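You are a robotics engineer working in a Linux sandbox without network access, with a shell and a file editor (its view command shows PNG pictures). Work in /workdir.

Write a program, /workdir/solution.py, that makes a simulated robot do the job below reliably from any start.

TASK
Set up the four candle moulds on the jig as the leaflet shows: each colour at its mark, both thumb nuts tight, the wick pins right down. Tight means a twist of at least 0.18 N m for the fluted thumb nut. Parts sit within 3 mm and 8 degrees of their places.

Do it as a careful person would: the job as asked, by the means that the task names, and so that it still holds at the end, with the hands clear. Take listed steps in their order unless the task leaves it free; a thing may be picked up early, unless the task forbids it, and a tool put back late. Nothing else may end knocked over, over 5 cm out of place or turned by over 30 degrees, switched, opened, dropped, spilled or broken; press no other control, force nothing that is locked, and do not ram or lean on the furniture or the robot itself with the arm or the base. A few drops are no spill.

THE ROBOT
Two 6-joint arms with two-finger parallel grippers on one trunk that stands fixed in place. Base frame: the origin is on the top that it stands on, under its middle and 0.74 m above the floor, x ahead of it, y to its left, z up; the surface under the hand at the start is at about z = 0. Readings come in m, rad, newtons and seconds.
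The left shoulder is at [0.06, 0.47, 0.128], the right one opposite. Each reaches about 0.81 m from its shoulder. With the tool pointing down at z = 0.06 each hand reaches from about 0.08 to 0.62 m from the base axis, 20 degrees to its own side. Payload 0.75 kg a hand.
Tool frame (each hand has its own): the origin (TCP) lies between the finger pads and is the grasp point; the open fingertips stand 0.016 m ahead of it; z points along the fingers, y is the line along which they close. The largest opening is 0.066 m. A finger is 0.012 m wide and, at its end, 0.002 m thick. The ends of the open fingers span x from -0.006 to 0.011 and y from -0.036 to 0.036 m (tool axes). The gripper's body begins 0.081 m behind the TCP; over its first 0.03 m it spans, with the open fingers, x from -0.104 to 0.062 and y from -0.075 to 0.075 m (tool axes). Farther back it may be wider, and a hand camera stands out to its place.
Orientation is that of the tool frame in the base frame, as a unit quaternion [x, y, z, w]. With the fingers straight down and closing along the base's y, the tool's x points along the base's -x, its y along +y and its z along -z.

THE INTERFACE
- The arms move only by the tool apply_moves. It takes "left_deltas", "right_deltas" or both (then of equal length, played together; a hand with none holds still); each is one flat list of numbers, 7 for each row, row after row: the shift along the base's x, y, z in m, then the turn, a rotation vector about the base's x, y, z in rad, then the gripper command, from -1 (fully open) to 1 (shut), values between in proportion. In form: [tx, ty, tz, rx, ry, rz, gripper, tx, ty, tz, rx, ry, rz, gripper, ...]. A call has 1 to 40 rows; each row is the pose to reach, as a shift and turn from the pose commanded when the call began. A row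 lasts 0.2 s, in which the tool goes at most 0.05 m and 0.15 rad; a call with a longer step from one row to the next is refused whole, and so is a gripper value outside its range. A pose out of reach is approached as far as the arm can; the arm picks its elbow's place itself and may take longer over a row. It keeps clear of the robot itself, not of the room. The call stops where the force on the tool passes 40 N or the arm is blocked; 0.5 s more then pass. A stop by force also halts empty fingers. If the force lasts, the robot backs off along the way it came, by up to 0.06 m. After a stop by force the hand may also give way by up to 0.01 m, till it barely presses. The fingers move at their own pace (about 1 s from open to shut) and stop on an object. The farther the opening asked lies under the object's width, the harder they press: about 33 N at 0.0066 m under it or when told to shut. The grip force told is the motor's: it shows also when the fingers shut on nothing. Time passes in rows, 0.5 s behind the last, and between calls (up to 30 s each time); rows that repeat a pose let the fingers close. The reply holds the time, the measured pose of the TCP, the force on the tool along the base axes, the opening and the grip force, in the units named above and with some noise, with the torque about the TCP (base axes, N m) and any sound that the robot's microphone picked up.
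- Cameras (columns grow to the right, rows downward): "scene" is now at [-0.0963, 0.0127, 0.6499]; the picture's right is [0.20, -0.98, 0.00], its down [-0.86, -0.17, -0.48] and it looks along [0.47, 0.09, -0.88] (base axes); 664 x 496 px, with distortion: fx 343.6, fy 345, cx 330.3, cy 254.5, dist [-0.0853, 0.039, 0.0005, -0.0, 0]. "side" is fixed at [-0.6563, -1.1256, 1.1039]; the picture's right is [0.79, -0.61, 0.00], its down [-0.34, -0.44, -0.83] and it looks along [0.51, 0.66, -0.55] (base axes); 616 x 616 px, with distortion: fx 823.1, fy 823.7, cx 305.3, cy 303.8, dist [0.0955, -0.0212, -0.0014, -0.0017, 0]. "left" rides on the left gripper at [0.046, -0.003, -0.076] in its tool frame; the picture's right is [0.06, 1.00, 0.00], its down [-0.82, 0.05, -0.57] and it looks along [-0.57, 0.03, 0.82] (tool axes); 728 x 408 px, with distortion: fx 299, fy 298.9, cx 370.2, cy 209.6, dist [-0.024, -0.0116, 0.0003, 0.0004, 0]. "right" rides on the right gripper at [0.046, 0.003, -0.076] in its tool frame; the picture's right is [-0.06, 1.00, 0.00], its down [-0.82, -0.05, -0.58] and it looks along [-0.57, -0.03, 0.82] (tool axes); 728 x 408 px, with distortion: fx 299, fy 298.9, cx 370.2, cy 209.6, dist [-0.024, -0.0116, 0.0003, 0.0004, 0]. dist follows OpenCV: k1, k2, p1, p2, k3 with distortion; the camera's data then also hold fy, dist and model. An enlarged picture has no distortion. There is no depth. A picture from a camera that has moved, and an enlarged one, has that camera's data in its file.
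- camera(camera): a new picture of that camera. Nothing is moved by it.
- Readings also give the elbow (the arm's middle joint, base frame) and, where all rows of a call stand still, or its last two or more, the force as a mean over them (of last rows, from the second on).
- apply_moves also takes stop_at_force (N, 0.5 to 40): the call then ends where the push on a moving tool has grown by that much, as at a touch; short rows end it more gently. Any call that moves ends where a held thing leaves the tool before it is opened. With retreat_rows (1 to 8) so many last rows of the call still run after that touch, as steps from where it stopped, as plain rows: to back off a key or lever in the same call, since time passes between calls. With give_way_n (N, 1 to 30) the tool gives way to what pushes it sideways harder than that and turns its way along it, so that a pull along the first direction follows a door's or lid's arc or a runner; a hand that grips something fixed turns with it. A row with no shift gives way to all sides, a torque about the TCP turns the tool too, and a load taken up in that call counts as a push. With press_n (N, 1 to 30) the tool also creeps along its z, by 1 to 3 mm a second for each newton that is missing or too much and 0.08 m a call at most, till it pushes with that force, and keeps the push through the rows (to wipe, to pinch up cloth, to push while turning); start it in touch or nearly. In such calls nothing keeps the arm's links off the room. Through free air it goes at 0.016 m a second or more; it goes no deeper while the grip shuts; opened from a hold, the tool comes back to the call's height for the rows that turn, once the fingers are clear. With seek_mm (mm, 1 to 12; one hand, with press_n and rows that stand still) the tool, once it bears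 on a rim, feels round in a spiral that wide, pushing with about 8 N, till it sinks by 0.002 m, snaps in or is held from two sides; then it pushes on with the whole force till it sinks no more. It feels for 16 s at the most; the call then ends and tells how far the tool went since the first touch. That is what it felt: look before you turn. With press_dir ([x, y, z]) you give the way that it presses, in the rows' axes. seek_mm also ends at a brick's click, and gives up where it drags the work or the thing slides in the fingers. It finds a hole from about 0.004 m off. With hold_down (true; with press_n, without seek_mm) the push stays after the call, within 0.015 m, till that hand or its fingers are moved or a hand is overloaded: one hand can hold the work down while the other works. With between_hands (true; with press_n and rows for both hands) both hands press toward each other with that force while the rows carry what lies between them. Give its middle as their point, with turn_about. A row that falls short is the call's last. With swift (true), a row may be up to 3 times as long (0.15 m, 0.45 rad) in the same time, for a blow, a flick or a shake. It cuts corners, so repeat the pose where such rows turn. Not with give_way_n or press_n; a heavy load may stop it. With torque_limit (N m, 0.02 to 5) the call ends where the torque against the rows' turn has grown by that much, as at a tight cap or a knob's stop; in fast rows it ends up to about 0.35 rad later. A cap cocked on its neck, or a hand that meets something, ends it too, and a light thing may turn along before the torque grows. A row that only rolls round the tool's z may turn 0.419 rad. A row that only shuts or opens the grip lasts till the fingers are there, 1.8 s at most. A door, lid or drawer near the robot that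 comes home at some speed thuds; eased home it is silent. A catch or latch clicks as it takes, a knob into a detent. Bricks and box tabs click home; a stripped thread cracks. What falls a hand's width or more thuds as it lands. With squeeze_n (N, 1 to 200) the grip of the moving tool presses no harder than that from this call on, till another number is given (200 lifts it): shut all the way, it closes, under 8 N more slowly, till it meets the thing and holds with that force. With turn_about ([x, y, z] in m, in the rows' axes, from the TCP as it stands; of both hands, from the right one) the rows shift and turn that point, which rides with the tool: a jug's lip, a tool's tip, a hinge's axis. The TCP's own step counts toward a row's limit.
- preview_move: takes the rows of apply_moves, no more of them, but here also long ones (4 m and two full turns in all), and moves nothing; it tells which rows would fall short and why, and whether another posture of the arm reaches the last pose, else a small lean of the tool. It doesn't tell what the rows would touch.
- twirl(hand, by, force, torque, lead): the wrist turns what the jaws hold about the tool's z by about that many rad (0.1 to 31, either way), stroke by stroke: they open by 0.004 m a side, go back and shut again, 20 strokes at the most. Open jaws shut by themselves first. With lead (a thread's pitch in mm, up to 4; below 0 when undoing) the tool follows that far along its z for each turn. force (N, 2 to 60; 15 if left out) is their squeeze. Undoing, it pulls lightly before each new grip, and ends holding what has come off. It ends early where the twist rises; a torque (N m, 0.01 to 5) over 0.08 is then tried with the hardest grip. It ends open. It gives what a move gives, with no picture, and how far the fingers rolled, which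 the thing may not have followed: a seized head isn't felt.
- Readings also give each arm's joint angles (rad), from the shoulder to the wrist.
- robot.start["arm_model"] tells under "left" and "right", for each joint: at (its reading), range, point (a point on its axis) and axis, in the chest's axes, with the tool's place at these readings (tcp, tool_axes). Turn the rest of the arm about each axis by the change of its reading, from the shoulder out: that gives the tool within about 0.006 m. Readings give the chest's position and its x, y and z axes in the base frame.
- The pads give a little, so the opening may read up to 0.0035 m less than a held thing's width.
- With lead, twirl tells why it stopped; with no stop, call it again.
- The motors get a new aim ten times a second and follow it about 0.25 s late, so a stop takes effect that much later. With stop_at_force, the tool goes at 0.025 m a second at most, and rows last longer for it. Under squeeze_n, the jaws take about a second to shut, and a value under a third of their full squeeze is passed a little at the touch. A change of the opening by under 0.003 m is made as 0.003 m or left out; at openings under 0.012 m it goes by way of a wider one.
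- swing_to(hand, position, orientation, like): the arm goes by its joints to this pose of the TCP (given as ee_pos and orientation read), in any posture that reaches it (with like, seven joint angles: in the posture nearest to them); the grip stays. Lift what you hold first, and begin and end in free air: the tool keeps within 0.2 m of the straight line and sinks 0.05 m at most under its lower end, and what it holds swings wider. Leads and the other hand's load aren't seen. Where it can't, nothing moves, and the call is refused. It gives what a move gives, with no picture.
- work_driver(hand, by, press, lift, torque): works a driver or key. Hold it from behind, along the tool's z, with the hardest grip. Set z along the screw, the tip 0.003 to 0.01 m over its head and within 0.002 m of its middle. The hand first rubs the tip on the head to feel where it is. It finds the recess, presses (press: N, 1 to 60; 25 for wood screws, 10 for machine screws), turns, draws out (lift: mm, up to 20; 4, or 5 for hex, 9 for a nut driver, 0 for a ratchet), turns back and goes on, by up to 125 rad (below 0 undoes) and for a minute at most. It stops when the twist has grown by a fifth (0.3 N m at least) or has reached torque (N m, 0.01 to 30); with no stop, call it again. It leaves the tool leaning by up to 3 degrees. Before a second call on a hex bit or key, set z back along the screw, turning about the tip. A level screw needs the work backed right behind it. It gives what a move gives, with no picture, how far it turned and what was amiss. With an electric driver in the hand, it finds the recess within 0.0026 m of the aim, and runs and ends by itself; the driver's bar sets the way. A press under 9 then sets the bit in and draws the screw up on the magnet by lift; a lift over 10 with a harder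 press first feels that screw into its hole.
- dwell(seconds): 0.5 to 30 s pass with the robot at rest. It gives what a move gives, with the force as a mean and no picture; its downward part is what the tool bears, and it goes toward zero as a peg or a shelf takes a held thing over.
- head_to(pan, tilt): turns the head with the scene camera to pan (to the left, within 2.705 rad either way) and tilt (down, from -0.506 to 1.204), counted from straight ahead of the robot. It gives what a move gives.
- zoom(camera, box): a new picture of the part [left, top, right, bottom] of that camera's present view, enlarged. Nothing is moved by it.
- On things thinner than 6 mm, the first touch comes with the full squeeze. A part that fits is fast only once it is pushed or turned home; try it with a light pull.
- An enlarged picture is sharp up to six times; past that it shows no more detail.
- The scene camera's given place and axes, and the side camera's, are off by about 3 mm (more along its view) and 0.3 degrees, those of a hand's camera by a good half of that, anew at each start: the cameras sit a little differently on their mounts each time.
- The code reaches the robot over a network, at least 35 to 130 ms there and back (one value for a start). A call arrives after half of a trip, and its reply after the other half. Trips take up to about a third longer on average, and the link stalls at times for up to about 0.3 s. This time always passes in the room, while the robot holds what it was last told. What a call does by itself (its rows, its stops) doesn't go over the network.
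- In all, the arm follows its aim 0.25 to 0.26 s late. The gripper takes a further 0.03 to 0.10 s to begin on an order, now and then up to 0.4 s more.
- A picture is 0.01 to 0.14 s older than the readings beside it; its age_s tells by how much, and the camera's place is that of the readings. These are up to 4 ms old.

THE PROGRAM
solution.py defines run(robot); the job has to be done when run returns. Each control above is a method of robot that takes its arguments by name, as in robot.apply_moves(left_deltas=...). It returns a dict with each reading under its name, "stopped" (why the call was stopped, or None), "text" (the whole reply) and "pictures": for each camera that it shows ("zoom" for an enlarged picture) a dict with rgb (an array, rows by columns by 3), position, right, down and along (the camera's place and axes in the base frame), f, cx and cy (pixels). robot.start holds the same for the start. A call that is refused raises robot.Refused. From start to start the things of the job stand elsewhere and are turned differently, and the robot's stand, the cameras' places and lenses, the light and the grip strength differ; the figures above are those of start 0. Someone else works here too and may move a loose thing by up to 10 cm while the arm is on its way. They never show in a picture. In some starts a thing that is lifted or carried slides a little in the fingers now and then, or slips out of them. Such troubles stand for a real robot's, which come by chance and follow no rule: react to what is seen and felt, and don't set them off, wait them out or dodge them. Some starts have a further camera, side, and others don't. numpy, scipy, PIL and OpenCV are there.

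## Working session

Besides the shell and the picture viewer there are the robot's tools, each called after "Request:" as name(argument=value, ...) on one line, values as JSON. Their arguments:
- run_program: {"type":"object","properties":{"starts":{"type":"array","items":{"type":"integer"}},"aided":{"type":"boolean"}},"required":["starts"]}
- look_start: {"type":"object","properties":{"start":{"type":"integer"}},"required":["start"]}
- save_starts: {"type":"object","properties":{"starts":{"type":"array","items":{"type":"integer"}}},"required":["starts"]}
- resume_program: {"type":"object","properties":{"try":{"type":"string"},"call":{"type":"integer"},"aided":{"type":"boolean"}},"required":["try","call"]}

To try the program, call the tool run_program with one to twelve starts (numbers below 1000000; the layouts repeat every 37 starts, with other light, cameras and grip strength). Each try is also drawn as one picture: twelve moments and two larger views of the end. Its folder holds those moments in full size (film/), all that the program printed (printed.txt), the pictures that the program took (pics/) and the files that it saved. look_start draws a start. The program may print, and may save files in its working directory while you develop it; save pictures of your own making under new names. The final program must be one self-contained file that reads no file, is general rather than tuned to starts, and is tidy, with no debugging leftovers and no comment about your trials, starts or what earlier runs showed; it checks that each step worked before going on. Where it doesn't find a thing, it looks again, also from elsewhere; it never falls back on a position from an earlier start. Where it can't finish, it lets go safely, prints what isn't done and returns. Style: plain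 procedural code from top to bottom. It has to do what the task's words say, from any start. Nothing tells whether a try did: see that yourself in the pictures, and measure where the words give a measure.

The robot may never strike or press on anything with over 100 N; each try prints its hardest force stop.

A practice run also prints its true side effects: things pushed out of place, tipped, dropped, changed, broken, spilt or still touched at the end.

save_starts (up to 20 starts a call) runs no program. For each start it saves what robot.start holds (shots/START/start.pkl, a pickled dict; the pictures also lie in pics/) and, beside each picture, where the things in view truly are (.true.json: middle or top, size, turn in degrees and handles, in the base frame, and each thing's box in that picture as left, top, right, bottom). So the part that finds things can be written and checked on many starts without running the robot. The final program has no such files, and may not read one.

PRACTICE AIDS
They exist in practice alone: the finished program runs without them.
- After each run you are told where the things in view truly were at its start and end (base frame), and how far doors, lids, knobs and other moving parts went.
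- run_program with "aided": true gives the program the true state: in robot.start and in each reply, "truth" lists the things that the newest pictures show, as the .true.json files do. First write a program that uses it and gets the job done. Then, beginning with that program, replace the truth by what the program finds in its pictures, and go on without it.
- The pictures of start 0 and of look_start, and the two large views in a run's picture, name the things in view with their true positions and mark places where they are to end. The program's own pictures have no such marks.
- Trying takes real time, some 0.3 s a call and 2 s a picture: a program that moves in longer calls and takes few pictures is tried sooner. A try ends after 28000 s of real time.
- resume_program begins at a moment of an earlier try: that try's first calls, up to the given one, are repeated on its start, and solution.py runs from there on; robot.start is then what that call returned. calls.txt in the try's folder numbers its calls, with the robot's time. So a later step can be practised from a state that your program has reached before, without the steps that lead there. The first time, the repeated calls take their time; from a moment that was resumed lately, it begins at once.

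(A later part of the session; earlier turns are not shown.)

```bash
cd /workdir; cat src/j_steps.py
```

```text
# ---------------------------------------------------------------- taking a part

SQUEEZE = {"seal": 25, "tube": 20, "cap": 20, "bar": 30, "nut": 20, "pin": 20}
HELD_DOUBT = np.r_[2.5 * MM, 0.8 * MM, 2.5 * MM, 2.5 * DEG, 4 * DEG, 2.5 * DEG]
SLIDES = [(0, 0, 0), (0, 4, 0), (0, -4, 0), (0, 0, 8), (0, 0, -8), (4, 0, 0), (-4, 0, 0), (0, 8, 0), (0, 13, 0), (8, 0, 0), (-8, 0, 0)]
SLIDES += [(0, z, sign * pitch) for pitch in (16, 26, 36, 48, 60) for sign in (1, -1) for z in (0, 6)]
PIN_SWINGS = [(0, 0, pitch) for pitch in np.arange(-9, 9.1, 1.5)]


def learn_arm(hand):
    """Shows the jig to the hand's camera from several sides, to learn how far the arm's readings are off."""
    side, views, fingers, fits = 1 if hand == "left" else -1, [], False, 0
    x, y = cell["jig"][:2, 3]
    arms[hand]["opening"] = FULL_OPEN
    for heading, out in ((-90, 0.1), (-20, 0.1), (-180, 0.13), (-135, 0.06), (-60, 0.16), (90, 0.0)):
        if fits < 3:
            travel(hand, make_pose([x, side * np.clip(side * y + out, 0.03, 0.4), 0.19], attitude(side * heading * DEG)), 0.19)
            views.append(snap(hand))
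            fingers = fingers or find_fingers(hand, views)
            fits += take_bearings(hand, views[-1], fixed_bodies(), loose_bodies()) > 0.55
    arms[hand]["knows jig"] = fits > 1
    if fits < 2:
        raise Trouble(f"the {hand} hand's camera does not find the jig")


def take_turn(hand):
    """Gets the other hand out of the way and this one ready."""
    park(HANDS[hand == "left"])
    if not arms[hand]["knows jig"]:
        learn_arm(hand)


def measure(hand, view, part, guess, doubt, least):
    """Fits a part in the hand camera's picture, beginning from a guess; tells whether the least share of its edges fitted.

    What the part's doubt cannot account for is taken as the arm's error.
    """
    tool, middle = tool_pose(hand), middle_of(*body_of(part))
    M = about(tool[:3, 3] - middle)
    prior = arm_doubt(hand) + M @ np.diag(np.square(doubt)) @ M.T
    view["pose"] = tool @ arms[hand]["eye"]
    others, guess = near(all_bodies(part), middle, 0.1) + [hand_body(hand)], like(part, guess, part["pose"])
    motion, share, cov = fit_edges([view], [(part["model"], guess)], prior, others, tool[:3, 3], (8, 6, 4, 3, 2, 2),
                                   part["pose"] @ inverse(guess))
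    if share > least:
        learn_pose(hand, motion @ guess @ inverse(part["pose"]), prior, cov)
        view["pose"] = tool_pose(hand) @ arms[hand]["eye"]
        part["pose"] = tool_pose(hand) @ inverse(tool) @ motion @ guess
    return share > least


def look_at(hand, part, radius):
    """Measures anew a part that is about to be taken; it may have moved by up to the radius."""
    view, middle, pose = snap(hand), middle_of(*body_of(part)), part["pose"]
    rests = lowest_of(part, pose) - floor_at(middle) < 1.5 * MM
    level = lean_of(pose) < 1.5 * DEG and (rests or part["kind"] == "pin")
    lean = (0.2 if level else 3) * DEG
    doubt, guesses = [3 * MM, 3 * MM, (0.3 if level or rests else 1.5) * MM, lean, lean, 4 * DEG], [pose]
    if radius:
        stances = [make_pose([0, 0, 0], rot_z(yaw)) @ pose for yaw in np.array([0, 9, -9] if period_of(part) or not level else [0]) * DEG]
        found = spot_part(view, part, stances, middle, radius, near(all_bodies(part), middle, 0.1) + [hand_body(hand)],
                          loose=(4 * MM, 1.5 * DEG + lean), count=4)
        guesses = [fit for score, fit in found if score > 0.2 and length(middle_of(part["model"], fit) - middle) < radius][:2] + guesses
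    if not any(measure(hand, view, part, guess, doubt, 0.6 if radius and level else 0.5) for guess in guesses):
        part["mishaps"] += 1
        lose(part)
        raise Trouble(f"the {part['name']} is not where it was")


def come_down(hand, goal, side, height, hop=10 * MM):
    """Glides down to a pose, and again from a little above until the tool is near enough; tells how far off it has stayed."""
    for attempt in range(4):
        if attempt:
            glide(hand, shifted(goal, -hop * goal[:3, 2]))
        glide(hand, goal, 6 * MM)
        off = gap(goal, tool_pose(hand))
        if length(off[:2]) < side and abs(off[2]) < height:
            break
    return length(off[:3])


def backed(tool, distance):
    return shifted(tool, -distance * tool[:3, 2])


def take(hand, part, grip):
    """Looks at a part from above and from close by, closes the fingers on it, and lifts it clear.

    Tells whether it did: a part that is found to have moved needs another plan first.
    """
    arm, points = arms[hand], obstacles(but=part)
    part["pose"], hold = grip["pose"], inverse(grip["pose"]) @ grip["tool"]
    local = carry(inverse(hold), part["model"]["points"])
    depth = np.clip(TIP - local[np.abs(local[:, 0]) < 32 * MM, 2].min(), 5 * MM, 45 * MM)
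    for back in np.arange(0.04, 0.15, 0.02) + depth:
        hover = backed(grip["tool"], back)
        if clearance(hover, grip["opening"], points) > 15 * MM or margin_of(joints_for(hand, hover)) < 0.05:
            break
    arm["opening"] = grip["opening"]
    travel(hand, hover, OVER_ALL + TIP)
    look_at(hand, part, 25 * MM)
    moved = gap(part["pose"] @ hold, grip["tool"])
    if length(moved[:3]) > 7 * MM or length(moved[3:]) > 12 * DEG:
        return False
    glide(hand, backed(part["pose"] @ hold, depth + 6 * MM), 0.012)
    look_at(hand, part, 0)
    part["mishaps"] += 1
    if come_down(hand, off_the_floor(part["pose"] @ hold, grip["width"]), 1.8 * MM, 1.2 * MM) > 5 * MM:
        raise Trouble(f"the {hand} hand does not get down to the {part['name']}")
    set_fingers(hand, 0, squeeze_n=SQUEEZE[part["kind"]])
    if not width_of(part) - 5 * MM < arm["width"] < grip["width"] + 2.5 * MM:
        raise Trouble(f"the fingers have not closed on the {part['name']}")
    tool, stood = tool_pose(hand), part["pose"]
    arm["holds"], arm["grip"], part["mishaps"] = part, centred(part, inverse(tool) @ stood, arm["width"]), 2
    lose(part)
    drive(hand, along_line(hand, tool, shifted(tool, [0, 0, rise_at(part, stood)]), arm["q"][5])[1:], free=False)
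    check_held(hand, snap(hand))
    return True


def centred(part, grip, width):
    """A part's pose in the tool frame once the pads, at this width, have pushed it into their middle and laid themselves on it."""
    up, across = grip[:3, 2] * [1, 0, 1] / length(grip[[0, 2], 2]), np.array([0, 1.0, 0])
    square = make_pose([0, 0, 0], np.c_[across, np.cross(up, across), up])
    spin, on_flats = yaw_of(inverse(square) @ grip), SIDES.get(part["colour"]) and width < width_of(part) + 1 * MM
    square, pinch = spun(square, spin - wrap(spin, period_of(part) if on_flats else 15 * DEG)), [0, 0, PINCH_Z[part["kind"]] * MM]
    x, y, z = carry(grip, pinch)
    return shifted(square, [x, np.sign(y) * offset_of(part), z] - carry(square, pinch))


def fit_held(hand, views, others, slides, doubt, reaches, enough):
    """Fits the held part after each of these slides (mm, degrees), until enough of its edges fit; tells whether it was made out."""
    arm, part, best = arms[hand], arms[hand]["holds"], (-np.inf, 0, None)
    pinch = carry(arm["grip"], [0, 0, PINCH_Z[part["kind"]] * MM]) * [1, 0, 1]
    for x, z, pitch in slides:
        guess = nudged(arm["grip"], np.array([x * MM, 0, z * MM, 0, pitch * DEG, 0]), pinch)
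        motion, share, _ = fit_edges(views, [(part["model"], guess)], doubt, others, pinch, reaches)
        score = sum(evidence(view, (part["model"], motion @ guess), others) for view in views) * (1 - abs(pitch) / 150)
        best = max(best, (score, share, motion @ guess), key=lambda fit: (fit[1] > 0.5, fit[0]))
        if best[1] > enough:
            break
    if best[1] > 0.5:
        arm["grip"] = best[2]
    return best[1] > 0.5


def check_held(hand, view):
    """Measures how the part sits in the fingers; how a pin leans is told by an enlarged picture of its point."""
    arm, part, tool = arms[hand], arms[hand]["holds"], tool_pose(hand)
    part["last seen"] = tool[:3, 3]
    if arm["width"] < max(width_of(part) - 6 * MM, 3.5 * MM):
        arm["holds"] = None
        raise Trouble(f"the {part['name']} has slipped out of the fingers")
    view, others = dict(view, pose=arm["eye"]), [hand_body(hand, np.eye(4))]
    if held_pose(hand)[2, 3] < STUD_TOP * MM:
        others += [(model, inverse(tool) @ pose) for model, pose in near(fixed_bodies(), held_pose(hand)[:3, 3], 0.01)]
    seen = fit_held(hand, [view], others, SLIDES, HELD_DOUBT, (12, 8, 6, 4, 3, 2, 2), 0.7)
    for _ in range(3 if part["kind"] == "pin" else 0):
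        point = arm["grip"][:3, 3]
        if unhidden(view["pose"][:3, 3], point[None], others).all() and in_frame(view, project(view, point)):
            seen |= fit_held(hand, [view, close_up(hand, view, point, 25 * MM)], others, PIN_SWINGS, HELD_DOUBT / 2, (8, 5, 3, 2), 1)
        if length(arm["grip"][:3, 3] - point) < 12 * MM:
            break
    return seen


def held_pose(hand):
    return tool_pose(hand) @ arms[hand]["grip"]


# ---------------------------------------------------------------- putting a part down

DODGES = np.array([(0, 0), (0, 0), (1, 0), (-1, 0), (0, 1), (0, -1), (0.8, 0.8), (-0.8, -0.8), (0.8, -0.8), (-0.8, 0.8)]) * 0.8 * MM


def look_ahead(hand):
    """One picture for both the held part and the jig; tells whether the part could be made out."""
    view = snap(hand)
    seen = check_held(hand, view)
    held = arms[hand]["holds"]["model"], held_pose(hand)
    take_bearings(hand, view, fixed_bodies(), near(loose_bodies(), held[1][:3, 3], 0.15) + [held])
    return seen


def plan_put(hand, pose, points, bound=HOPELESS):
    """The best way to bring the held part to a pose, as it sits in the fingers now."""
    arm = arms[hand]
    return dict(best_grip(hand, arm["holds"], pose, inverse(arm["grip"]), arm["width"] + 1 * MM, points, bound), grip=arm["grip"])


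def tool_for(hand, plan, offset):
    """The tool pose that has the held part at an offset from where the plan puts it."""
    grip = arms[hand]["grip"]
    return shifted(like(arms[hand]["holds"], plan["pose"], plan["tool"] @ grip), offset) @ inverse(grip)


def has_turned(hand, plan):
    """Whether the held part has turned in the fingers since a plan was made."""
    return arms[hand]["grip"][:3, 2] @ plan["grip"][:3, 2] < np.cos(8 * DEG)


def bring_over(hand, pose, height):
    """Carries the held part over everything to a height above a pose, and returns the plan for going on down."""
    part = arms[hand]["holds"]
    for _ in range(4):
        plan = plan_put(hand, pose, obstacles())
        if "tool" not in plan:
            break
        goal, local = tool_for(hand, plan, [0, 0, height]), carry(arms[hand]["grip"], part["model"]["points"])
        level = OVER_ALL + 5 * MM + max(TIP, *(-(local @ tool[2, :3]).min() for tool in (tool_pose(hand), goal)))
        travel(hand, raised(goal, level), level)
        look_ahead(hand)
        if not has_turned(hand, plan):
            goal = tool_for(hand, plan, [0, 0, height])
            drive(hand, along_line(hand, raised(goal, tool_pose(hand)[2, 3] - 0.01), goal, arms[hand]["q"][5]))
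            return plan
    raise Trouble(f"the {part['name']} cannot be put down as it sits in the fingers")


def let_go(hand, opening):
    """Takes the push off, opens the fingers and lifts them clear of the part."""
    arm, part = arms[hand], arms[hand]["holds"]
    part["pose"], arm["holds"] = held_pose(hand), None
    set_fingers(hand, opening)
    tool = tool_pose(hand)
    rise = carry(part["pose"], part["model"]["points"])[:, 2].max() - carry(tool, [0, 0, TIP])[2] + 12 * MM
    drive(hand, along_line(hand, tool, shifted(tool, [0, 0, max(rise, 12 * MM)]), arm["q"][5])[1:], free=False)


def put_on_table(hand, stopover):
    """Lowers the held part onto a bare place of the table and lets it go."""
    part = arms[hand]["holds"]
    plan = bring_over(hand, stopover["pose"], 0.02)
    check_held(hand, snap(hand))
    glide(hand, tool_for(hand, plan, [0, 0, -3 * MM]), 4 * MM, free=False)
    let_go(hand, plan["opening"])
    stood = stands(part["pose"]) and part["pose"][2, 3] < 4 * MM
    part["pose"] = make_pose(part["pose"][:3, 3] * [1, 1, 0], rot_z(yaw_of(part["pose"]))) if stood else None
    part["stopovers"], part["mishaps"] = part["stopovers"] + 1, 0 if stood else 2


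def set_aside(hand):
    """Puts what the hand holds on the table, as upright as it can."""
    part, points, best = arms[hand]["holds"], obstacles(), (HOPELESS, None)
    check_held(hand, snap(hand))
    for middle in (None, tool_pose(hand)[:3, 3]):
        for stopover in standing_stopovers(part, points, middle) + leaning_stopovers(part, points, middle):
            price = stopover["price"] + 4 * (middle is not None)
            best = min(best, (price + plan_put(hand, stopover["pose"], points, best[0] - price)["cost"], stopover), key=lambda way: way[0])
    if best[1] is None:
        raise Trouble(f"there is no place to put the {part['name']} down")
    put_on_table(hand, best[1])


def enter(hand, kind, plan, mouth):
    """Aims from close above, and brings the held part down into the mouth of its place; tells whether it went in.

    A seal goes only as far as the finger inside it lets it.
    """
    glide(hand, tool_for(hand, plan, mouth + [0, 0, 9 * MM]), 6 * MM)
    if not look_ahead(hand):
        raise Trouble(f"the {kind} cannot be made out in the fingers")
    finger_room = fingertips(tool_for(hand, plan, [0, 0, 0]), arms[hand]["width"])[:, 2].min() - plan["pose"][2, 3]
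    depth = max(3 * MM, finger_room + 0.6 * MM) if kind == "seal" else 9 * MM
    glide(hand, tool_for(hand, plan, mouth - [0, 0, depth]), 3 * MM, free=False)
    sunk = MOUTH_Z[kind] * MM - held_pose(hand)[2, 3]
    if kind == "seal":
        return sunk > 0.8 * MM and length((held_pose(hand) - plan["pose"])[:2, 3]) < 1.8 * MM
    return sunk > 3.5 * MM


def push_home(hand, kind, plan):
    """Pushes the held part down to its seat, or a nut to the start of its thread; tells whether it has got there."""
    short = NUT_START if kind == "nut" else 0.0
    glide(hand, tool_for(hand, plan, [0, 0, short - MM * (3 if kind == "nut" else 6)]), 5 * MM, free=False)
    look_ahead(hand)
    return held_pose(hand)[2, 3] - plan["pose"][2, 3] < short + 2.5 * MM


def put_on_jig(hand, place):
    """Brings the held part over its place and down into it; where it lands on the rim, it is lifted and aimed again."""
    kind, plan = place["kind"], None
    rise = (MOUTH_Z[kind] - SEAT_Z[kind]) * MM
    for dodge in DODGES:
        if plan is None or has_turned(hand, plan):
            plan = bring_over(hand, place["pose"], rise + 18 * MM)
            look_ahead(hand)
        if enter(hand, kind, plan, np.r_[dodge, rise]) and (kind == "seal" or push_home(hand, kind, plan)):
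            let_go(hand, 14 * MM if kind == "seal" else plan["opening"])
            return
        glide(hand, tool_for(hand, plan, [0, 0, rise + 18 * MM]), 6 * MM, free=False)
    raise Trouble(f"the {place['name']} does not go in")


# ---------------------------------------------------------------- pressing seals, tightening nuts

PITCH, NUT_START = 1.25 * MM, 7.7 * MM
NUT_OPENING = 41 * MM
WOUND_BACK, WOUND_ON = -2.6, 2.8
TIGHT, TIGHT_ENOUGH = 0.30, 0.26


def press_seal(hand, part, place):
    """A seal may stick askew on its spigot: the fingertips, astride the spigot, push it down. Returns the hand that did."""
    opening, top = 2 * (BORE[part["colour"]] + 2.2) * MM, HEIGHT["seal"] * MM
    part["pose"], plans = like(part, place["pose"], part["pose"]), []
    points, now = obstacles(but=part), tool_pose(hand)
    for other in HANDS:
        for tilt in np.array(TILTS) * DEG:
            R = attitude(90 * DEG, tilt)
            hold = make_pose([0, 0, top + 6.5 * MM * abs(np.sin(tilt))] - R @ [2 * MM, 0, TIP], R)
            plan = best_grip(other, part, part["pose"], hold, opening - 10 * MM, points, min([HOPELESS] + [cost for cost, *_ in plans]))
            if "tool" in plan:
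                plans.append((plan["cost"] + 5 * (other != hand) + 0.5 * length(gap(plan["tool"], now)[3:]), other, plan["tool"]))
    if not plans:
        raise Trouble(f"no hand reaches the {part['name']}")
    _, other, low = min(plans, key=lambda plan: plan[0])
    take_turn(other)
    arms[other]["opening"], over = opening, shifted(low, [0, 0, 28 * MM])
    if other == hand and length(gap(over, now)[3:]) < 12 * DEG and length(gap(over, now)[:2]) < 0.035:
        glide(other, over)
    else:
        travel(other, over, OVER_ALL + TIP)
    for overshoot in (5, 8, 12, 12):
        take_bearings(other, snap(other), fixed_bodies(), [body_of(part)])
        glide(other, shifted(low, [0, 0, 16 * MM]), 6 * MM)
        glide(other, shifted(low, [0, 0, -overshoot * MM]), 3 * MM, free=False)
        down = tool_pose(other)[2, 3] - low[2, 3] < 1.5 * MM
        glide(other, over, 8 * MM, free=False)
        if down:
            break
    return other


def on_stud(place, z, heading):
    """The upright tool pose for a nut that has its foot at the height z."""
    return make_pose([*place["pose"][:2, 3], z + 4 * MM + TIP], attitude(heading))


def heading_of(tool):
    return np.arctan2(-tool[1, 0], -tool[0, 0])


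def roll_to(hand, angle, step, **options):
    """Turns the wrist's last joint alone, by about step a row."""
    arm = arms[hand]
    while abs(angle - arm["command"][5]) > 1e-6:
        turn = np.clip(angle - arm["command"][5], -2.75, 2.75)
        send(hand, [arm["command"] + np.eye(6)[5] * turn], step, **options)


def find_nut(hand, part, place):
    """Measures how high a nut is on its stud, and how it is turned."""
    view, best = snap(hand), (0.5, None)
    take_bearings(hand, view, fixed_bodies(), [body_of(part)])
    for rise in (0, -2 * MM, 2 * MM, -4 * MM, 5 * MM):
        for yaw in (0, 10 * DEG, 20 * DEG) if best[0] < 0.75 else ():
            guess = make_pose([*place["pose"][:2, 3], part["pose"][2, 3] + rise], rot_z(yaw))
            motion, share, _ = fit_edges([view], [(part["model"], guess)], [0.5 * MM, 0.5 * MM, 3 * MM, DEG, DEG, 8 * DEG],
                                         [hand_body(hand)], middle_of(part["model"], guess), (4, 3, 2, 2))
            best = max(best, (share, motion @ guess), key=lambda fit: fit[0])
    if best[1] is None:
        raise Trouble(f"the {place['name']} is not on its stud")
    part["pose"] = best[1]
    return best[1][2, 3] - place["pose"][2, 3]


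def spin_nut(hand, step):
    """One stroke with a light grip; tells whether the nut resisted."""
    set_fingers(hand, 0, squeeze_n=15)
    drive(hand, [joints_for(hand, shifted(tool_pose(hand), [0, 0, -1.2 * MM]), arms[hand]["q"][5])], free=False)
    try:
        roll_to(hand, WOUND_ON, step, torque_limit=0.1)
    except Trouble:
        return True
    return False


def tighten_nut(hand):
    """Turns on in small steps with the hardest grip, until the nut is tight or the fingers slip.

    Tells the greatest twist, as the mean of three steps, that the nut has borne.
    """
    arm, twists, borne = arms[hand], [0.0, 0.0], 0.0
    set_fingers(hand, 0, squeeze_n=200)
    width = arm["width"]
    while len(twists) < 28 and borne < TIGHT and arm["width"] > width - 1.2 * MM:
        send(hand, [arm["command"] + np.eye(6)[5] * (0.025 if twists[-1] < 0.18 else 0.014)] * 3)
        twists.append(arm["twist"])
        borne = max(borne, np.mean(twists[-3:]))
    return borne


def screw_down(part, place):
    """Runs a nut down its stud stroke by stroke, and tightens it. Returns the hand that did."""
    z = max(part["pose"][2, 3], place["pose"][2, 3])
    hand = min(HANDS, key=lambda hand: length((place["pose"][:3, 3] - SHOULDER[hand])[:2]))
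    arm, tries, lows, resisted = arms[hand], 0, 0, False
    take_turn(hand)
    outward = np.arctan2(*(place["pose"][:3, 3] - SHOULDER[hand])[1::-1])
    arm["opening"], over = NUT_OPENING, on_stud(place, z + 25 * MM, outward - WOUND_BACK)
    travel(hand, over, OVER_ALL + TIP)
    for _ in range(24):
        height = find_nut(hand, part, place)
        heading = heading_of(tool_pose(hand)) + arm["q"][5] - WOUND_BACK
        heading += wrap(yaw_of(part["pose"]) - heading, 30 * DEG)
        come_down(hand, on_stud(place, part["pose"][2, 3], heading), 1.5 * MM, 1.5 * MM, 5 * MM)
        lows = lows + 1 if height < 1 * MM else 0
        if (resisted and height < 3.2 * MM) or lows > 2:
            twist, lows = tighten_nut(hand), 0
            resisted, done = twist > 0.15, twist >= (TIGHT if tries < 2 else TIGHT_ENOUGH)
            tries += resisted
        else:
            resisted, done = spin_nut(hand, 0.13 if height < 2.2 * MM else 0.4), False
        set_fingers(hand, NUT_OPENING)
        if done or not arm["in step"]:
            glide(hand, on_stud(place, part["pose"][2, 3] + 25 * MM, heading_of(tool_pose(hand))), 8 * MM, free=False)
        if done:
            return hand
        if not arm["in step"]:
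            regain_command(hand)
        roll_to(hand, WOUND_BACK, 0.4)
    raise Trouble(f"the {place['name']} does not get tight")


def sits(hand, part, place):
    """Looks whether a part that was let go sits in its place."""
    view, part["pose"] = snap(hand), like(part, place["pose"], part["pose"])
    seat = part["pose"]
    take_bearings(hand, view, fixed_bodies(), near(loose_bodies(), seat[:3, 3], 0.15))
    fits = measure(hand, view, part, seat, [1 * MM, 1 * MM, 2 * MM, 2 * DEG, 2 * DEG, 2 * DEG], 0.45 if part["kind"] == "pin" else 0.62)
    off, part["pose"] = gap(part["pose"], seat), seat
    return fits and length(off[:2]) < 2.5 * MM and abs(off[2]) < 2.6 * MM and length(off[3:]) < 6 * DEG


def count_as_seated(part, place):
    part["pose"] = like(part, place["pose"], part["pose"])
    part["seat"], place["part"], part["mishaps"] = place, part, 0


def settle(hand, part, place):
    """Does what is left for a part that is on its place, and checks that it sits there."""
    if part["kind"] == "seal":
        hand = press_seal(hand, part, place)
    if part["kind"] == "nut":
        hand = screw_down(part, place)
    if not sits(hand, part, place):
        raise Trouble(f"the {place['name']} does not sit in its place")
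    count_as_seated(part, place)


def carry_out(move):
    """Makes a move; where it fails, its grip is avoided from then on."""
    hand, part, target = move["hand"], move["part"], move["to"]
    take_turn(hand)
    try:
        if not take(hand, part, move["take"]):
            return
        if "kind" in target:
            put_on_jig(hand, target)
            settle(hand, part, target)
        else:
            put_on_table(hand, target)
    except Trouble:
        failed_grips.append((hand, move["take"]["tool"]))
        raise
```

```bash
cd /workdir; cat src/k_hunt.py src/l_main.py; cat dev/dbg.py dev/e10.py dev/tr.sh dev/lg.sh
```

```text
# ---------------------------------------------------------------- the hunt for a part that may lie anyhow

SEARCH_STEPS = {"seal": (15, 20, 15), "tube": (15, 10, 20), "cap": (15, 20, 20), "bar": (22.5, 30, 8), "nut": (15, 20, 30), "pin": (15, 5, 30)}
LOOKOUT_Z = 0.19


def marks_model():
    model = new_model()
    for y in STATION_Y.values():
        add_solid(model, 4, (7, 18), PLATE_TOP - 2, PLATE_TOP + 2, (-38.1, y))
    return model


def lookalike_bodies(part):
    """The known things that could be taken for a part by their colour."""
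    akin = [other for other in parts if not other["seat"] or (other["colour"] or other["kind"]) == (part["colour"] or part["kind"])]
    return [body_of(other) for other in akin if other["pose"] is not None] + [(marks_model(), cell["jig"])]


def look_down_on(point, eyes, also=()):
    """Takes a picture of a point with a hand's camera, past other things and from another side than the eyes have it."""
    bodies, best = near(all_bodies(), point, 0.15), (HOPELESS, None, None)
    sights = np.array([*point + np.array([[0, 0, 6], [18, 0, 6], [-18, 0, 6], [0, 18, 6], [0, -18, 6]]) * MM, *also])
    for hand, heading, tilt in itertools.product(HANDS, np.arange(0, 360, 30) * DEG, np.array([0, 16, 32, -16, -32]) * DEG):
        R = attitude(heading, tilt)
        eye, ray = R @ arms[hand]["eye"][:3, 3], R @ rot_y(-22 * DEG)[:, 2]
        height = raised(make_pose([0, 0, 0], R), LOOKOUT_Z)[2, 3] + eye[2]
        tool = make_pose(point + ray * (height - point[2]) / ray[2] - eye, R)
        cost = strain(hand, tool, 0) + length(roomy(tool)[:3, 3] - tool[:3, 3]) / MM + 5 * length(tool[:3, 3] - tool_pose(hand)[:3, 3])
        cost += sum(10 * ramp(ray @ (point - other) / length(point - other), np.cos(45 * DEG), 1) for other in eyes)
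        if cost < best[0]:
            local = carry(inverse(tool @ arms[hand]["eye"]), sights)
            seen = unhidden(tool[:3, 3] + eye, sights, bodies + [(hand_model(66), tool)]) & (local[:, 1] > -0.6 * local[:, 2])
            best = min(best, (cost + 15 * np.mean(~seen), hand, tool), key=lambda way: way[0])
    _, hand, tool = best
    if hand is None:
        return None
    take_turn(hand)
    arms[hand]["opening"] = FULL_OPEN
    travel(hand, tool, LOOKOUT_Z)
    view = dict(snap(hand), hand=hand)
    take_bearings(hand, view, fixed_bodies(), loose_bodies())
    return view


def without_fingers(view, hand):
    """A picture of a hand's camera with the fingers painted over in the table's colour."""
    fingers = cv2.GaussianBlur(cv2.dilate(covered(view, [hand_body(hand)], 4), np.ones((11, 11))), (0, 0), 3)[..., None]
    return dict(view, rgb=np.float32(view["rgb"] * (1 - fingers) + fingers * (np.exp(view["wood"]) - 12)), cache={})


def all_turns(part):
    """All the ways that a part can be turned, in steps that the fitting bridges."""
    lean_step, yaw_step, spin_step = np.array(SEARCH_STEPS[part["kind"]]) * DEG
    spins = turned_stances(np.eye(4), period_of(part), spin_step)
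    return [stance @ spin for lean in np.arange(0, (91 if part["kind"] in REVERSIBLE else 181) * DEG, lean_step)
            for stance in turned_stances(make_pose([0, 0, 0], rot_y(lean)), 2 * np.pi, yaw_step / max(np.sin(lean), 1e-3)) for spin in spins]


def crossing(eyes, points):
    """Where the rays from the eyes through the points come nearest to each other."""
    across = [1.001 * np.eye(3) - np.outer(p - eye, p - eye) / length(p - eye) ** 2 for eye, p in zip(eyes, points)]
    return np.linalg.solve(sum(across), sum(A @ p for A, p in zip(across, points)))


def fit_anyhow(part, views, point):
    """The pose that fits the pictures best for a part that has the middle of its colour near a point, and how well it does."""
    model, hue, others = part["model"], part["hue"], near(all_bodies(), point, 0.15)
    heart = np.array([0, 0, PINCH_Z["pin"] if part["kind"] == "pin" else HEIGHT[part["kind"]] / 2]) * MM
    extent, slack = length(model["points"] - heart).max(), 10 * MM + SPAN[part["kind"]] / 4
    grain, guesses, best = np.clip(extent / 60, 0.7 * MM, 1.1 * MM), [], (-np.inf, 0, None)
    patches = [patch_of(view, point, extent + slack + 6 * grain, grain) for view in views]
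    for turn in all_turns(part):
        pose = shifted(turn, point - carry(turn, heart))
        slid = [slid_onto(patch, hue, model, pose, point[2], int(slack / grain)) for patch in patches]
        middle = crossing([view["pose"][:3, 3] for view in views], [carry(fit, heart) for _, fit in slid])
        pose = shifted(pose, middle - point)
        guesses.append((sum(score for score, _ in slid) - ramp(lowest_of(part, pose), -8 * MM, -20 * MM), pose))
    patches = [patch_of(view, point, extent + slack, grain / 2) for view in views]
    for _, pose in sorted(guesses, key=lambda guess: -guess[0])[:24]:
        pose = fit_edges(patches, [(model, pose)], [4 * MM] * 3 + [10 * DEG] * 3, others, carry(pose, heart), (10, 8, 6, 4, 3, 3))[0] @ pose
        fits = [fit_edges([patch], [(model, pose)], [1.5 * MM] * 3 + [DEG] * 3, others, carry(pose, heart), (4, 2, 2)) for patch in patches]
        colour = np.mean([max(colour_match(patch, hue, model, fit[0] @ pose, others), 0) for patch, fit in zip(patches, fits)]) ** 0.5
        score = sum(evidence(patch, (model, fit[0] @ pose), others) for patch, fit in zip(patches, fits)) * colour
        if lowest_of(part, pose) > -5 * MM:
            best = max(best, (score, np.mean([fit[1] for fit in fits]) * colour, pose), key=lambda fit: fit[0])
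    return best[1:]


def laid(part, pose):
    """A fitted pose the right way up, and put onto the floor where it all but lies there."""
    pose = flipped(part, pose) if part["kind"] in REVERSIBLE and pose[2, 2] < 0 else pose
    middle = middle_of(part["model"], pose)
    floor = np.r_[middle[:2], floor_at(middle)]
    if lean_of(pose) < 4 * DEG and abs(pose[2, 3] - floor[2]) < 3 * MM:
        return make_pose(floor, rot_z(yaw_of(pose)))
    return resting(part, pose, floor) if lowest_of(part, pose) - floor[2] < 2.5 * MM else pose


def examine(part, eye, point):
    """Finds where on the ray from an eye to a point a part's colour is, and looks there from two sides; tells the pose if it is the part."""
    ray = point + np.outer(np.arange(0, 0.15, 3 * MM), (eye - point) / (eye - point)[2])
    ray = ray[unhidden(eye, ray, all_bodies()) | (ray[:, 2] > 0.14)]
    point, strength, views = ray[0], -0.1 * ray[:, 2], []
    radius = HEIGHT["pin"] * MM if part["kind"] == "pin" else radius_of(part["model"]) + 0.025
    for attempt in range(4):
        view = look_down_on(point, [eye] + [view["pose"][:3, 3] for view in views], () if attempt else ray[::5])
        if view is None:
            break
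        blur = 0.3 * SPAN[part["kind"]] * view["f"][0] / length(point - view["pose"][:3, 3])
        colour = cv2.GaussianBlur(colour_map(view, part["hue"]) * (1 - covered(view, lookalike_bodies(part), 4)), (0, 0), blur)
        strength = strength + sample(colour, project(view, ray)[None])[0] * in_frame(view, project(view, ray)) * (1 - ray[:, 2])
        aim, point = point, ray[strength.argmax()]
        if length(point - aim) > 0.025:
            views = []
            continue
        views.append(without_fingers(close_up(view["hand"], view, point, radius), view["hand"]))
        if len(views) == 2:
            score, pose = fit_anyhow(part, views, point)
            return laid(part, pose) if score > 0.45 and not is_taken(part, pose) else None
    return None


def outlooks(part):
    """Views in which to look for a part: the head's, a hand's of where it was last and of the jig's far side, the head's to both sides."""
    last = [] if part["last seen"] is None else [part["last seen"] * [1, 1, 0]]
    ahead = np.arctan2(cell["jig"][1, 3], 0.75)
    for where in [ahead, *last, *carry(cell["jig"], [[0.08, 0.1, 0], [0.08, -0.1, 0], [0.19, -0.3, 0]]), ahead + 0.9, ahead - 0.9]:
        for hand in () if np.ndim(where) else HANDS:
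            park(hand)
        view = look_down_on(where, [cell["plain"]["pose"][:3, 3]]) if np.ndim(where) else look_round(where, 1.0)
        if view is not None:
            yield view


def find_anyhow(part):
    """Examines the patches of a part's colour that no known thing accounts for, until one is the part."""
    examined = []
    for view in outlooks(part):
        for point in likely_places(view, colour_map(view, part["hue"]), SPAN[part["kind"]], cell["jig"][:3, 3], TABLE_REACH,
                                   5 * MM, 2, lookalike_bodies(part)):
            if len(examined) < 7 and all(length(point - other) > 0.025 for other in examined):
                examined.append(point)
                pose = examine(part, view["pose"][:3, 3], point)
                if pose is not None:
                    return pose
    raise Trouble(f"the {part['name']} is not to be found")


def hunt(part):
    """Finds a part that is missing. If it is on its place it stays there; a nut is screwed on, and a seal is pressed once more."""
    part["hunts"] += 1
    part["pose"], part["mishaps"] = find_anyhow(part), 1
    for place in places:
        off = gap(part["pose"], like(part, place["pose"], part["pose"]))
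        if place["part"] is None and (place["kind"], place["colour"]) == (part["kind"], part["colour"]) and length(off[:2]) < 3 * MM:
            threaded = off[2] < (MOUTH_Z[part["kind"]] - SEAT_Z[part["kind"]]) * MM and length(off[3:]) < 12 * DEG
            if abs(off[2]) < 2 * MM and length(off[3:]) < 5 * DEG and part["kind"] != "nut":
                count_as_seated(part, place)
            elif threaded and (part["kind"] == "nut" or part["kind"] == "seal" and part["hunts"] % 2):
                part["mishaps"] = 2
                settle(HANDS[int(place["pose"][1, 3] < 0)], part, place)


# ---------------------------------------------------------------- the job

MOST_TROUBLES, MOST_HUNTS, MOST_STEPS = 20, 6, 150


def free_hands():
    """After trouble: sets aside what a hand still holds, and opens fingers that are shut on anything else."""
    for hand, arm in arms.items():
        for _ in range(3):
            try:
                if arm["holds"]:
                    set_aside(hand)
            except (Trouble, cell["robot"].Refused) as trouble:
                print(f"Trouble: {trouble}.")
        try:
            if arm["holds"]:
                let_go(hand, arm["width"] + 12 * MM)
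            elif arm["opening"] == 0:
                set_fingers(hand, arm["width"] + 12 * MM)
        except (Trouble, cell["robot"].Refused) as trouble:
            print(f"Trouble: {trouble}.")


def kind_due():
    """The kind of part that the leaflet wants next, if any."""
    return next((place["kind"] for place in places if place["part"] is None), None)


def next_step():
    """Does what is due: a survey at each step of the leaflet and after trouble, the hunt for a missing part, or a move."""
    kind = kind_due()
    if not places or cell["surveyed"] != [kind]:
        survey()
        cell["surveyed"] = [kind_due()]
        return
    due = [part for part in loose_parts() if part["kind"] == kind]
    lost = [part for part in due if part["pose"] is None and (part["hunts"] < 3 or all(other["pose"] is None for other in due))]
    if lost:
        hunt(min(lost, key=lambda part: part["hunts"]))
        return
    for plan in (next_move, clearing_move):
        move = plan(kind)
        if move["cost"] < 4 * TOO_COSTLY:
            carry_out(move)
            return
    for part in due:
        part["mishaps"] = 2
    raise Trouble(f"no hand gets at a {kind}")


def run(robot):
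    cell["robot"], cell["surveyed"], troubles = robot, [], 0
    set_up_arms(robot.start)
    for _ in range(MOST_STEPS):
        if cell["surveyed"] == [None] or troubles == MOST_TROUBLES or any(part["hunts"] > MOST_HUNTS for part in parts):
            break
        try:
            next_step()
        except (Trouble, robot.Refused) as trouble:
            print(f"Trouble: {trouble}.")
            cell["surveyed"], troubles = [], troubles + 1
            free_hands()
    for hand in HANDS:
        try:
            park(hand)
        except (Trouble, robot.Refused) as trouble:
            print(f"Trouble: {trouble}.")
    undone = [place["name"] for place in places if place["part"] is None] if places else ["everything: the jig was not found"]
    print("Not done: " + ", ".join(undone) + "." if undone else "All four moulds are set up.")
import base64, zlib
OUT=open('out.txt','w')
def say(*a):
    OUT.write('%3d %5.0f '%(cell['robot'].n,cell['robot'].t)+' '.join(str(x).replace('\n','') if not isinstance(x,float) else '%.2f'%x for x in a)+'\n'); OUT.flush()
FITS=[]; SH=[]
_fit_edges=fit_edges
def fit_edges(*a,**k):
    r=_fit_edges(*a,**k); SH.append(float(r[1])); return r
def watch(name,show):
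    fn=globals()[name]
    def g(*a,**k):
        ctx={h:(tool_pose(h),arms[h].get('grip')) for h in HANDS}; ctx['i']=len(SH)
        try: r=fn(*a,**k)
        except Exception as e:
            say(name,'raised',repr(e)[:200]); raise
        try: say(name,*show(r,ctx,*a,**k))
        except Exception as e: say(name,'show failed',repr(e))
        return r
    globals()[name]=g
def shares(ctx): return '%.2f/%d'%(max(SH[ctx['i']:]+[0]),len(SH)-ctx['i'])
def keep(tag,hand,view,bodies,others):
    FITS.append(dict(tag=tag,n=cell['robot'].n,hand=hand,pose=view['pose'].copy(),bodies=[(name_of(m),p) for m,p in bodies],others=[(name_of(m),p) for m,p in others],width=arms[hand]['width']))
def name_of(m):
    if m is JIG: return ('jig',None)
    if m is RACK: return ('rack',None)
    for p in parts:
        if p['model'] is m: return (p['kind'],p['colour'])
    return ('hand',None)
def s_glide(r,ctx,hand,goal,*a,**k):
    L=cell['robot'].last
    return hand,'moved',gap(tool_pose(hand),ctx[hand][0])[:3]*1000,'off',gap(tool_pose(hand),goal)*U,'F',L[hand+'_contact_force'],'w',arms[hand]['width']*1000
def s_bear(r,ctx,hand,view,bodies,others):
    keep('bear',hand,view,bodies,others+[hand_body(hand)]); return hand,float(r),gap(tool_pose(hand),ctx[hand][0])*U
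def s_meas(r,ctx,hand,view,part,guess,doubt,least):
    keep('meas',hand,view,[body_of(part)],[hand_body(hand)]); return hand,part['name'],shares(ctx),'arm',gap(tool_pose(hand),ctx[hand][0])*U,'part',part['pose'][:3,3]*1000,float(yaw_of(part['pose'])/DEG),float(lean_of(part['pose'])/DEG)
def s_held(r,ctx,hand,view):
    a=arms[hand]; keep('held',hand,dict(view,pose=a['eye']),[(a['holds']['model'],a['grip'])],[hand_body(hand,np.eye(4))])
    return hand,shares(ctx),'change',gap(a['grip'],ctx[hand][1])*U,'foot',a['grip'][:3,3]*1000,'axis',a['grip'][:3,2]*57.3
def s_ahead(r,ctx,hand):
    T=held_pose(hand); P=min(places,key=lambda p:length(p['pose'][:2,3]-T[:2,3])+(p['kind']!=arms[hand]['holds']['kind']))
    return P['name'],'held off',gap(T,like(arms[hand]['holds'],P['pose'],T))*U
def s_nut(r,ctx,hand,part,place):
    return shares(ctx),(part['pose'][:3,3]-place['pose'][:3,3])*1000,'yaw',float(wrap(yaw_of(part['pose']),30*DEG)/DEG),'lean',float(lean_of(part['pose'])/DEG)
def s_send(hand):
    a=arms[hand]; L=cell['robot'].last
    return hand,'q5',float(a['q'][5]),'lag',float((a['command'][5]-a['q'][5])*100),'twist',float(a['twist']),'F',L[hand+'_contact_force'],'w',a['width']*1000,'N',a['squeeze'],L.get('heard') or ''
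watch('glide',s_glide); watch('take_bearings',s_bear); watch('measure',s_meas); watch('check_held',s_held); watch('look_ahead',s_ahead); watch('find_nut',s_nut)
watch('travel',lambda r,ctx,hand,goal,h:(hand,goal[:3,3]*1000,'off',gap(tool_pose(hand),goal)*U,'q',arms[hand]['q']))
watch('set_fingers',lambda r,ctx,hand,o,**k:(hand,float(o*1000),'w',arms[hand]['width']*1000,'N',arms[hand]['squeeze'],'moved',gap(tool_pose(hand),ctx[hand][0])*U))
watch('find_fingers',lambda r,ctx,hand,v:(hand,r)); watch('regain_command',lambda r,ctx,hand:(hand,arms[hand]['in step'],gap(tool_pose(hand),ctx[hand][0])*U))
watch('spin_nut',lambda r,ctx,hand,step:(r,step,*s_send(hand),'moved',gap(tool_pose(hand),ctx[hand][0])[:3]*1000))
watch('tighten_nut',lambda r,ctx,hand:(float(r),'moved',gap(tool_pose(hand),ctx[hand][0])*U))
watch('bring_over',lambda r,ctx,hand,pose,h:(float(r['cost']),'tool',r['tool'][:3,3]*1000,'tilt',float(-np.arcsin(r['tool'][2,0])/DEG),'head',float(heading_of(r['tool'])/DEG),'q',arms[hand]['q']))
watch('sits',lambda r,ctx,*a:(r,)); watch('press_seal',lambda r,ctx,*a:(r,)); watch('enter',lambda r,ctx,*a:(r,)); watch('push_home',lambda r,ctx,*a:(r,))
watch('survey',lambda r,ctx:('missing',[p['name'] for p in loose_parts() if p['pose'] is None]))
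def desc(part,T): return (None,) if T is None else (middle_of(part['model'],T)*1000,'lean',float(lean_of(T)/DEG),'low',float(lowest_of(part,T)*1000))
def s_any(r,ctx,part,views,point):
    pickle.dump(dict(index=[p is part for p in parts].index(True),kind=part['kind'],colour=part['colour'],point=point,res=r,views=[dict({k:x for k,x in v.items() if k not in('rgb','cache')},jpg=cv2.imencode('.jpg',v['rgb'][:,:,::-1].astype(np.uint8),[cv2.IMWRITE_JPEG_QUALITY,95])[1]) for v in views]),open('any_%d.pkl'%cell['robot'].n,'wb')); save_state()
    return part['name'],float(r[0]),'point',point*1000,*desc(part,r[1])
watch('fit_anyhow',s_any); watch('examine',lambda r,ctx,part,eye,point:(part['name'],point*1000,*desc(part,r)))
watch('look_down_on',lambda r,ctx,point,eyes,*a:(point*1000,None if r is None else (r['hand'],r['pose'][:3,3]*1000)))
watch('hunt',lambda r,ctx,part:(part['name'],bool(part['seat']),*desc(part,part['pose'])))
watch('fit_held',lambda r,ctx,hand,views,*a:(len(views),r,shares(ctx),gap(arms[hand]['grip'],ctx[hand][1])*U))
_close_up=close_up
def close_up(camera,view,point,radius):
    v=_close_up(camera,view,point,radius); v['n']=cell['robot'].n; return v
DROP=[None]; _drive=drive; _travel=travel; INTRAVEL=[False]
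def travel(hand,*a):
    INTRAVEL[0]=True
    try: _travel(hand,*a)
    finally: INTRAVEL[0]=False
def drive(hand,path,*a,**k):
    if DROP[0] is not None and INTRAVEL[0] and arms[hand]['holds'] and len(path)>6:
        z=np.array([tool_pose(hand,q)[2,3] for q in path]); i0=int(np.argmax(z>min(0.17,z.max()-0.005))); i=i0+int(DROP[0]*(len(path)-1-i0)); DROP[0]=None
        _drive(hand,path[:i+1]); arms[hand]['opening']=min(arms[hand]['width']+0.015,0.066); part=arms[hand]['holds']; arms[hand]['holds']=None
        _drive(hand,path[i:i+3]); part['last seen']=tool_pose(hand)[:3,3]; say('DROPPED',part['name'],part['last seen']*1000,cell['robot'].last.get('heard'))
        raise Trouble('injected drop of the '+part['name'])
    _drive(hand,path,*a,**k)
_send=send
def send(hand,commands,*a,**k):
    try: _send(hand,commands,*a,**k)
    finally:
        L=cell['robot'].last
        if L.get('heard'): say('HEARD',L['heard'])
        if cell['robot'].t>LIMIT[0]: LIMIT[0]+=1e9; raise TimeoutError('dev limit')
    if len(commands)==3 and commands[0] is commands[1]: say('  step',*s_send(hand))
LIMIT=[2100]
def save_state():
    c={k:v for k,v in cell.items() if k not in('robot','plain','overview')}
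    c['plain']=dict(cell['plain'],rgb=np.zeros((cell['plain']['rgb'].shape),np.uint8),cache={})
    open('state_%d.bin'%cell['robot'].n,'wb').write(zlib.compress(pickle.dumps((c,arms,parts,places)),6))
def load_state(b):
    c,a,p,q=pickle.loads(zlib.decompress(base64.b64decode(b))); cell.update(c); arms.update(a); parts[:]=p; places[:]=q
    for x in parts: x['model']=part_model(x['kind'],x['colour']); x.setdefault('mishaps',0)
_carry_out=carry_out
def carry_out(move):
    save_state(); T=move['take']['tool']
    say('=====',move['part']['name'],'->',move['to'].get('name','table'),move['hand'],float(move['cost']),'tilt',float(-np.arcsin(T[2,0])/DEG),'cant',float(np.arcsin(T[2,1])/DEG),'head',float(heading_of(T)/DEG),move['take']['opening']*1000,'at',move['part']['pose'][:3,3]*1000,'to',move['to']['pose'][:3,3]*1000)
    _carry_out(move)
_free_hands=free_hands
def free_hands():
    say('TROUBLE',repr(sys.exc_info()[1])[:200]); save_state(); _free_hands()
_check_seats=check_seats
def check_seats(view):
    save_state(); v=view; cv2.imwrite('pano_%d.jpg'%cell['robot'].n,np.clip(v['rgb'][:,:,::-1],0,255).astype(np.uint8),[cv2.IMWRITE_JPEG_QUALITY,95])
    pickle.dump({k:x for k,x in v.items() if k not in('rgb','cache')},open('pano_%d.pkl'%cell['robot'].n,'wb'))
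    _check_seats(view)
import sys, builtins
def print(*a):
    say('PRINT',*a); builtins.print(cell['robot'].n,*[str(x)[:110] for x in a])
def finish():
    pickle.dump(LOG,open('log.pkl','wb')); pickle.dump(FITS,open('fits.pkl','wb'))
    if 'plain' in cell: save_state()
_run=run
def run(robot):
    robot=cell['robot']=Rec(robot)
    try: body(robot)
    except Exception as e: OUT.write(traceback.format_exc()); OUT.flush(); print(repr(e)[:150])
    builtins.print('t',round(robot.t)); finish()
def body(robot): _run(robot)
COUNT=5
def cycle(part,rng,drop):
    """drop the part, find it and stand it on the table (a pin: into a spigot)"""
    place=[p for p in places if (p['kind'],p['colour'])==(part['kind'],part['colour']) and p['part'] is None]; place=place[rng.integers(len(place))]
    troubles=0; dropped=not drop
    for step in range(12):
        try:
            if part['pose'] is None: hunt(part); continue
            if part['seat'] or (dropped and part['mishaps']==0 and stands(part['pose']) and part['kind']!='pin' and step): return 'ok'
            if not dropped:
                move=plan_move(part,place); DROP[0]=rng.random()
            elif part['kind']=='pin': move=plan_move(part,place)
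            else:
                S=standing_stopovers(part,obstacles(but=part))[:3]; move=min((plan_move(part,s) for s in S),key=lambda m:m['cost'])
            if move['cost']>180: say('NO PLAN',*desc(part,part['pose'])); return 'no plan'
            carry_out(move)
        except (Trouble,cell['robot'].Refused) as t:
            if 'injected' in str(t): dropped=True
            else: troubles+=1; say(t)
            DROP[0]=None; free_hands(); survey()
            if troubles>1 or 'not to be found' in str(t): return 'failed'
    return 'too long'
def body(robot):
    set_up_arms(robot.start); survey(); rng=np.random.default_rng(int(abs(cell['jig'][1,3])*1e6)); res=[]
    for p in loose_parts():
        if p['pose'] is not None and not stands(p['pose']): res.append((p['name'],'lying',cycle(p,rng,False)))
    for kind in rng.permutation(list(SEAT_Z))[:COUNT]:
        P=[p for p in loose_parts() if p['kind']==kind and p['pose'] is not None]
        if P and robot.t<720: p=P[rng.integers(len(P))]; res.append((p['name'],cycle(p,rng,True))); say('RESULT',res[-1])
    builtins.print(res)
    for h in HANDS: park(h)
#!/bin/bash
# tr.sh run [from to]: moves, hunts and troubles only
./lg.sh $1 ${2:-0} ${3:-9999} ${4:-140} | grep -E '=====|TROUBLE|RESULT|fit_anyhow|NO PLAN|Trace|Error' | grep -v injected
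#!/bin/bash
# lg.sh run from to [width]
grep -v -e relax -e ' travel ' -e PRINT /workdir/runs/$1/out.txt | sed 's/  */ /g; s/ left / L /; s/ right / R /; s/\[ /[/g; s/take_bearings/bear/; s/check_held/held/; s/set_fingers/fing/' | awk -v a=$2 -v b=$3 '$1>=a && $1<=b' | sed -E 's/(-?[0-9]+\.[0-9])[0-9]/\1/g2' | cut -c1-${4:-150}
```

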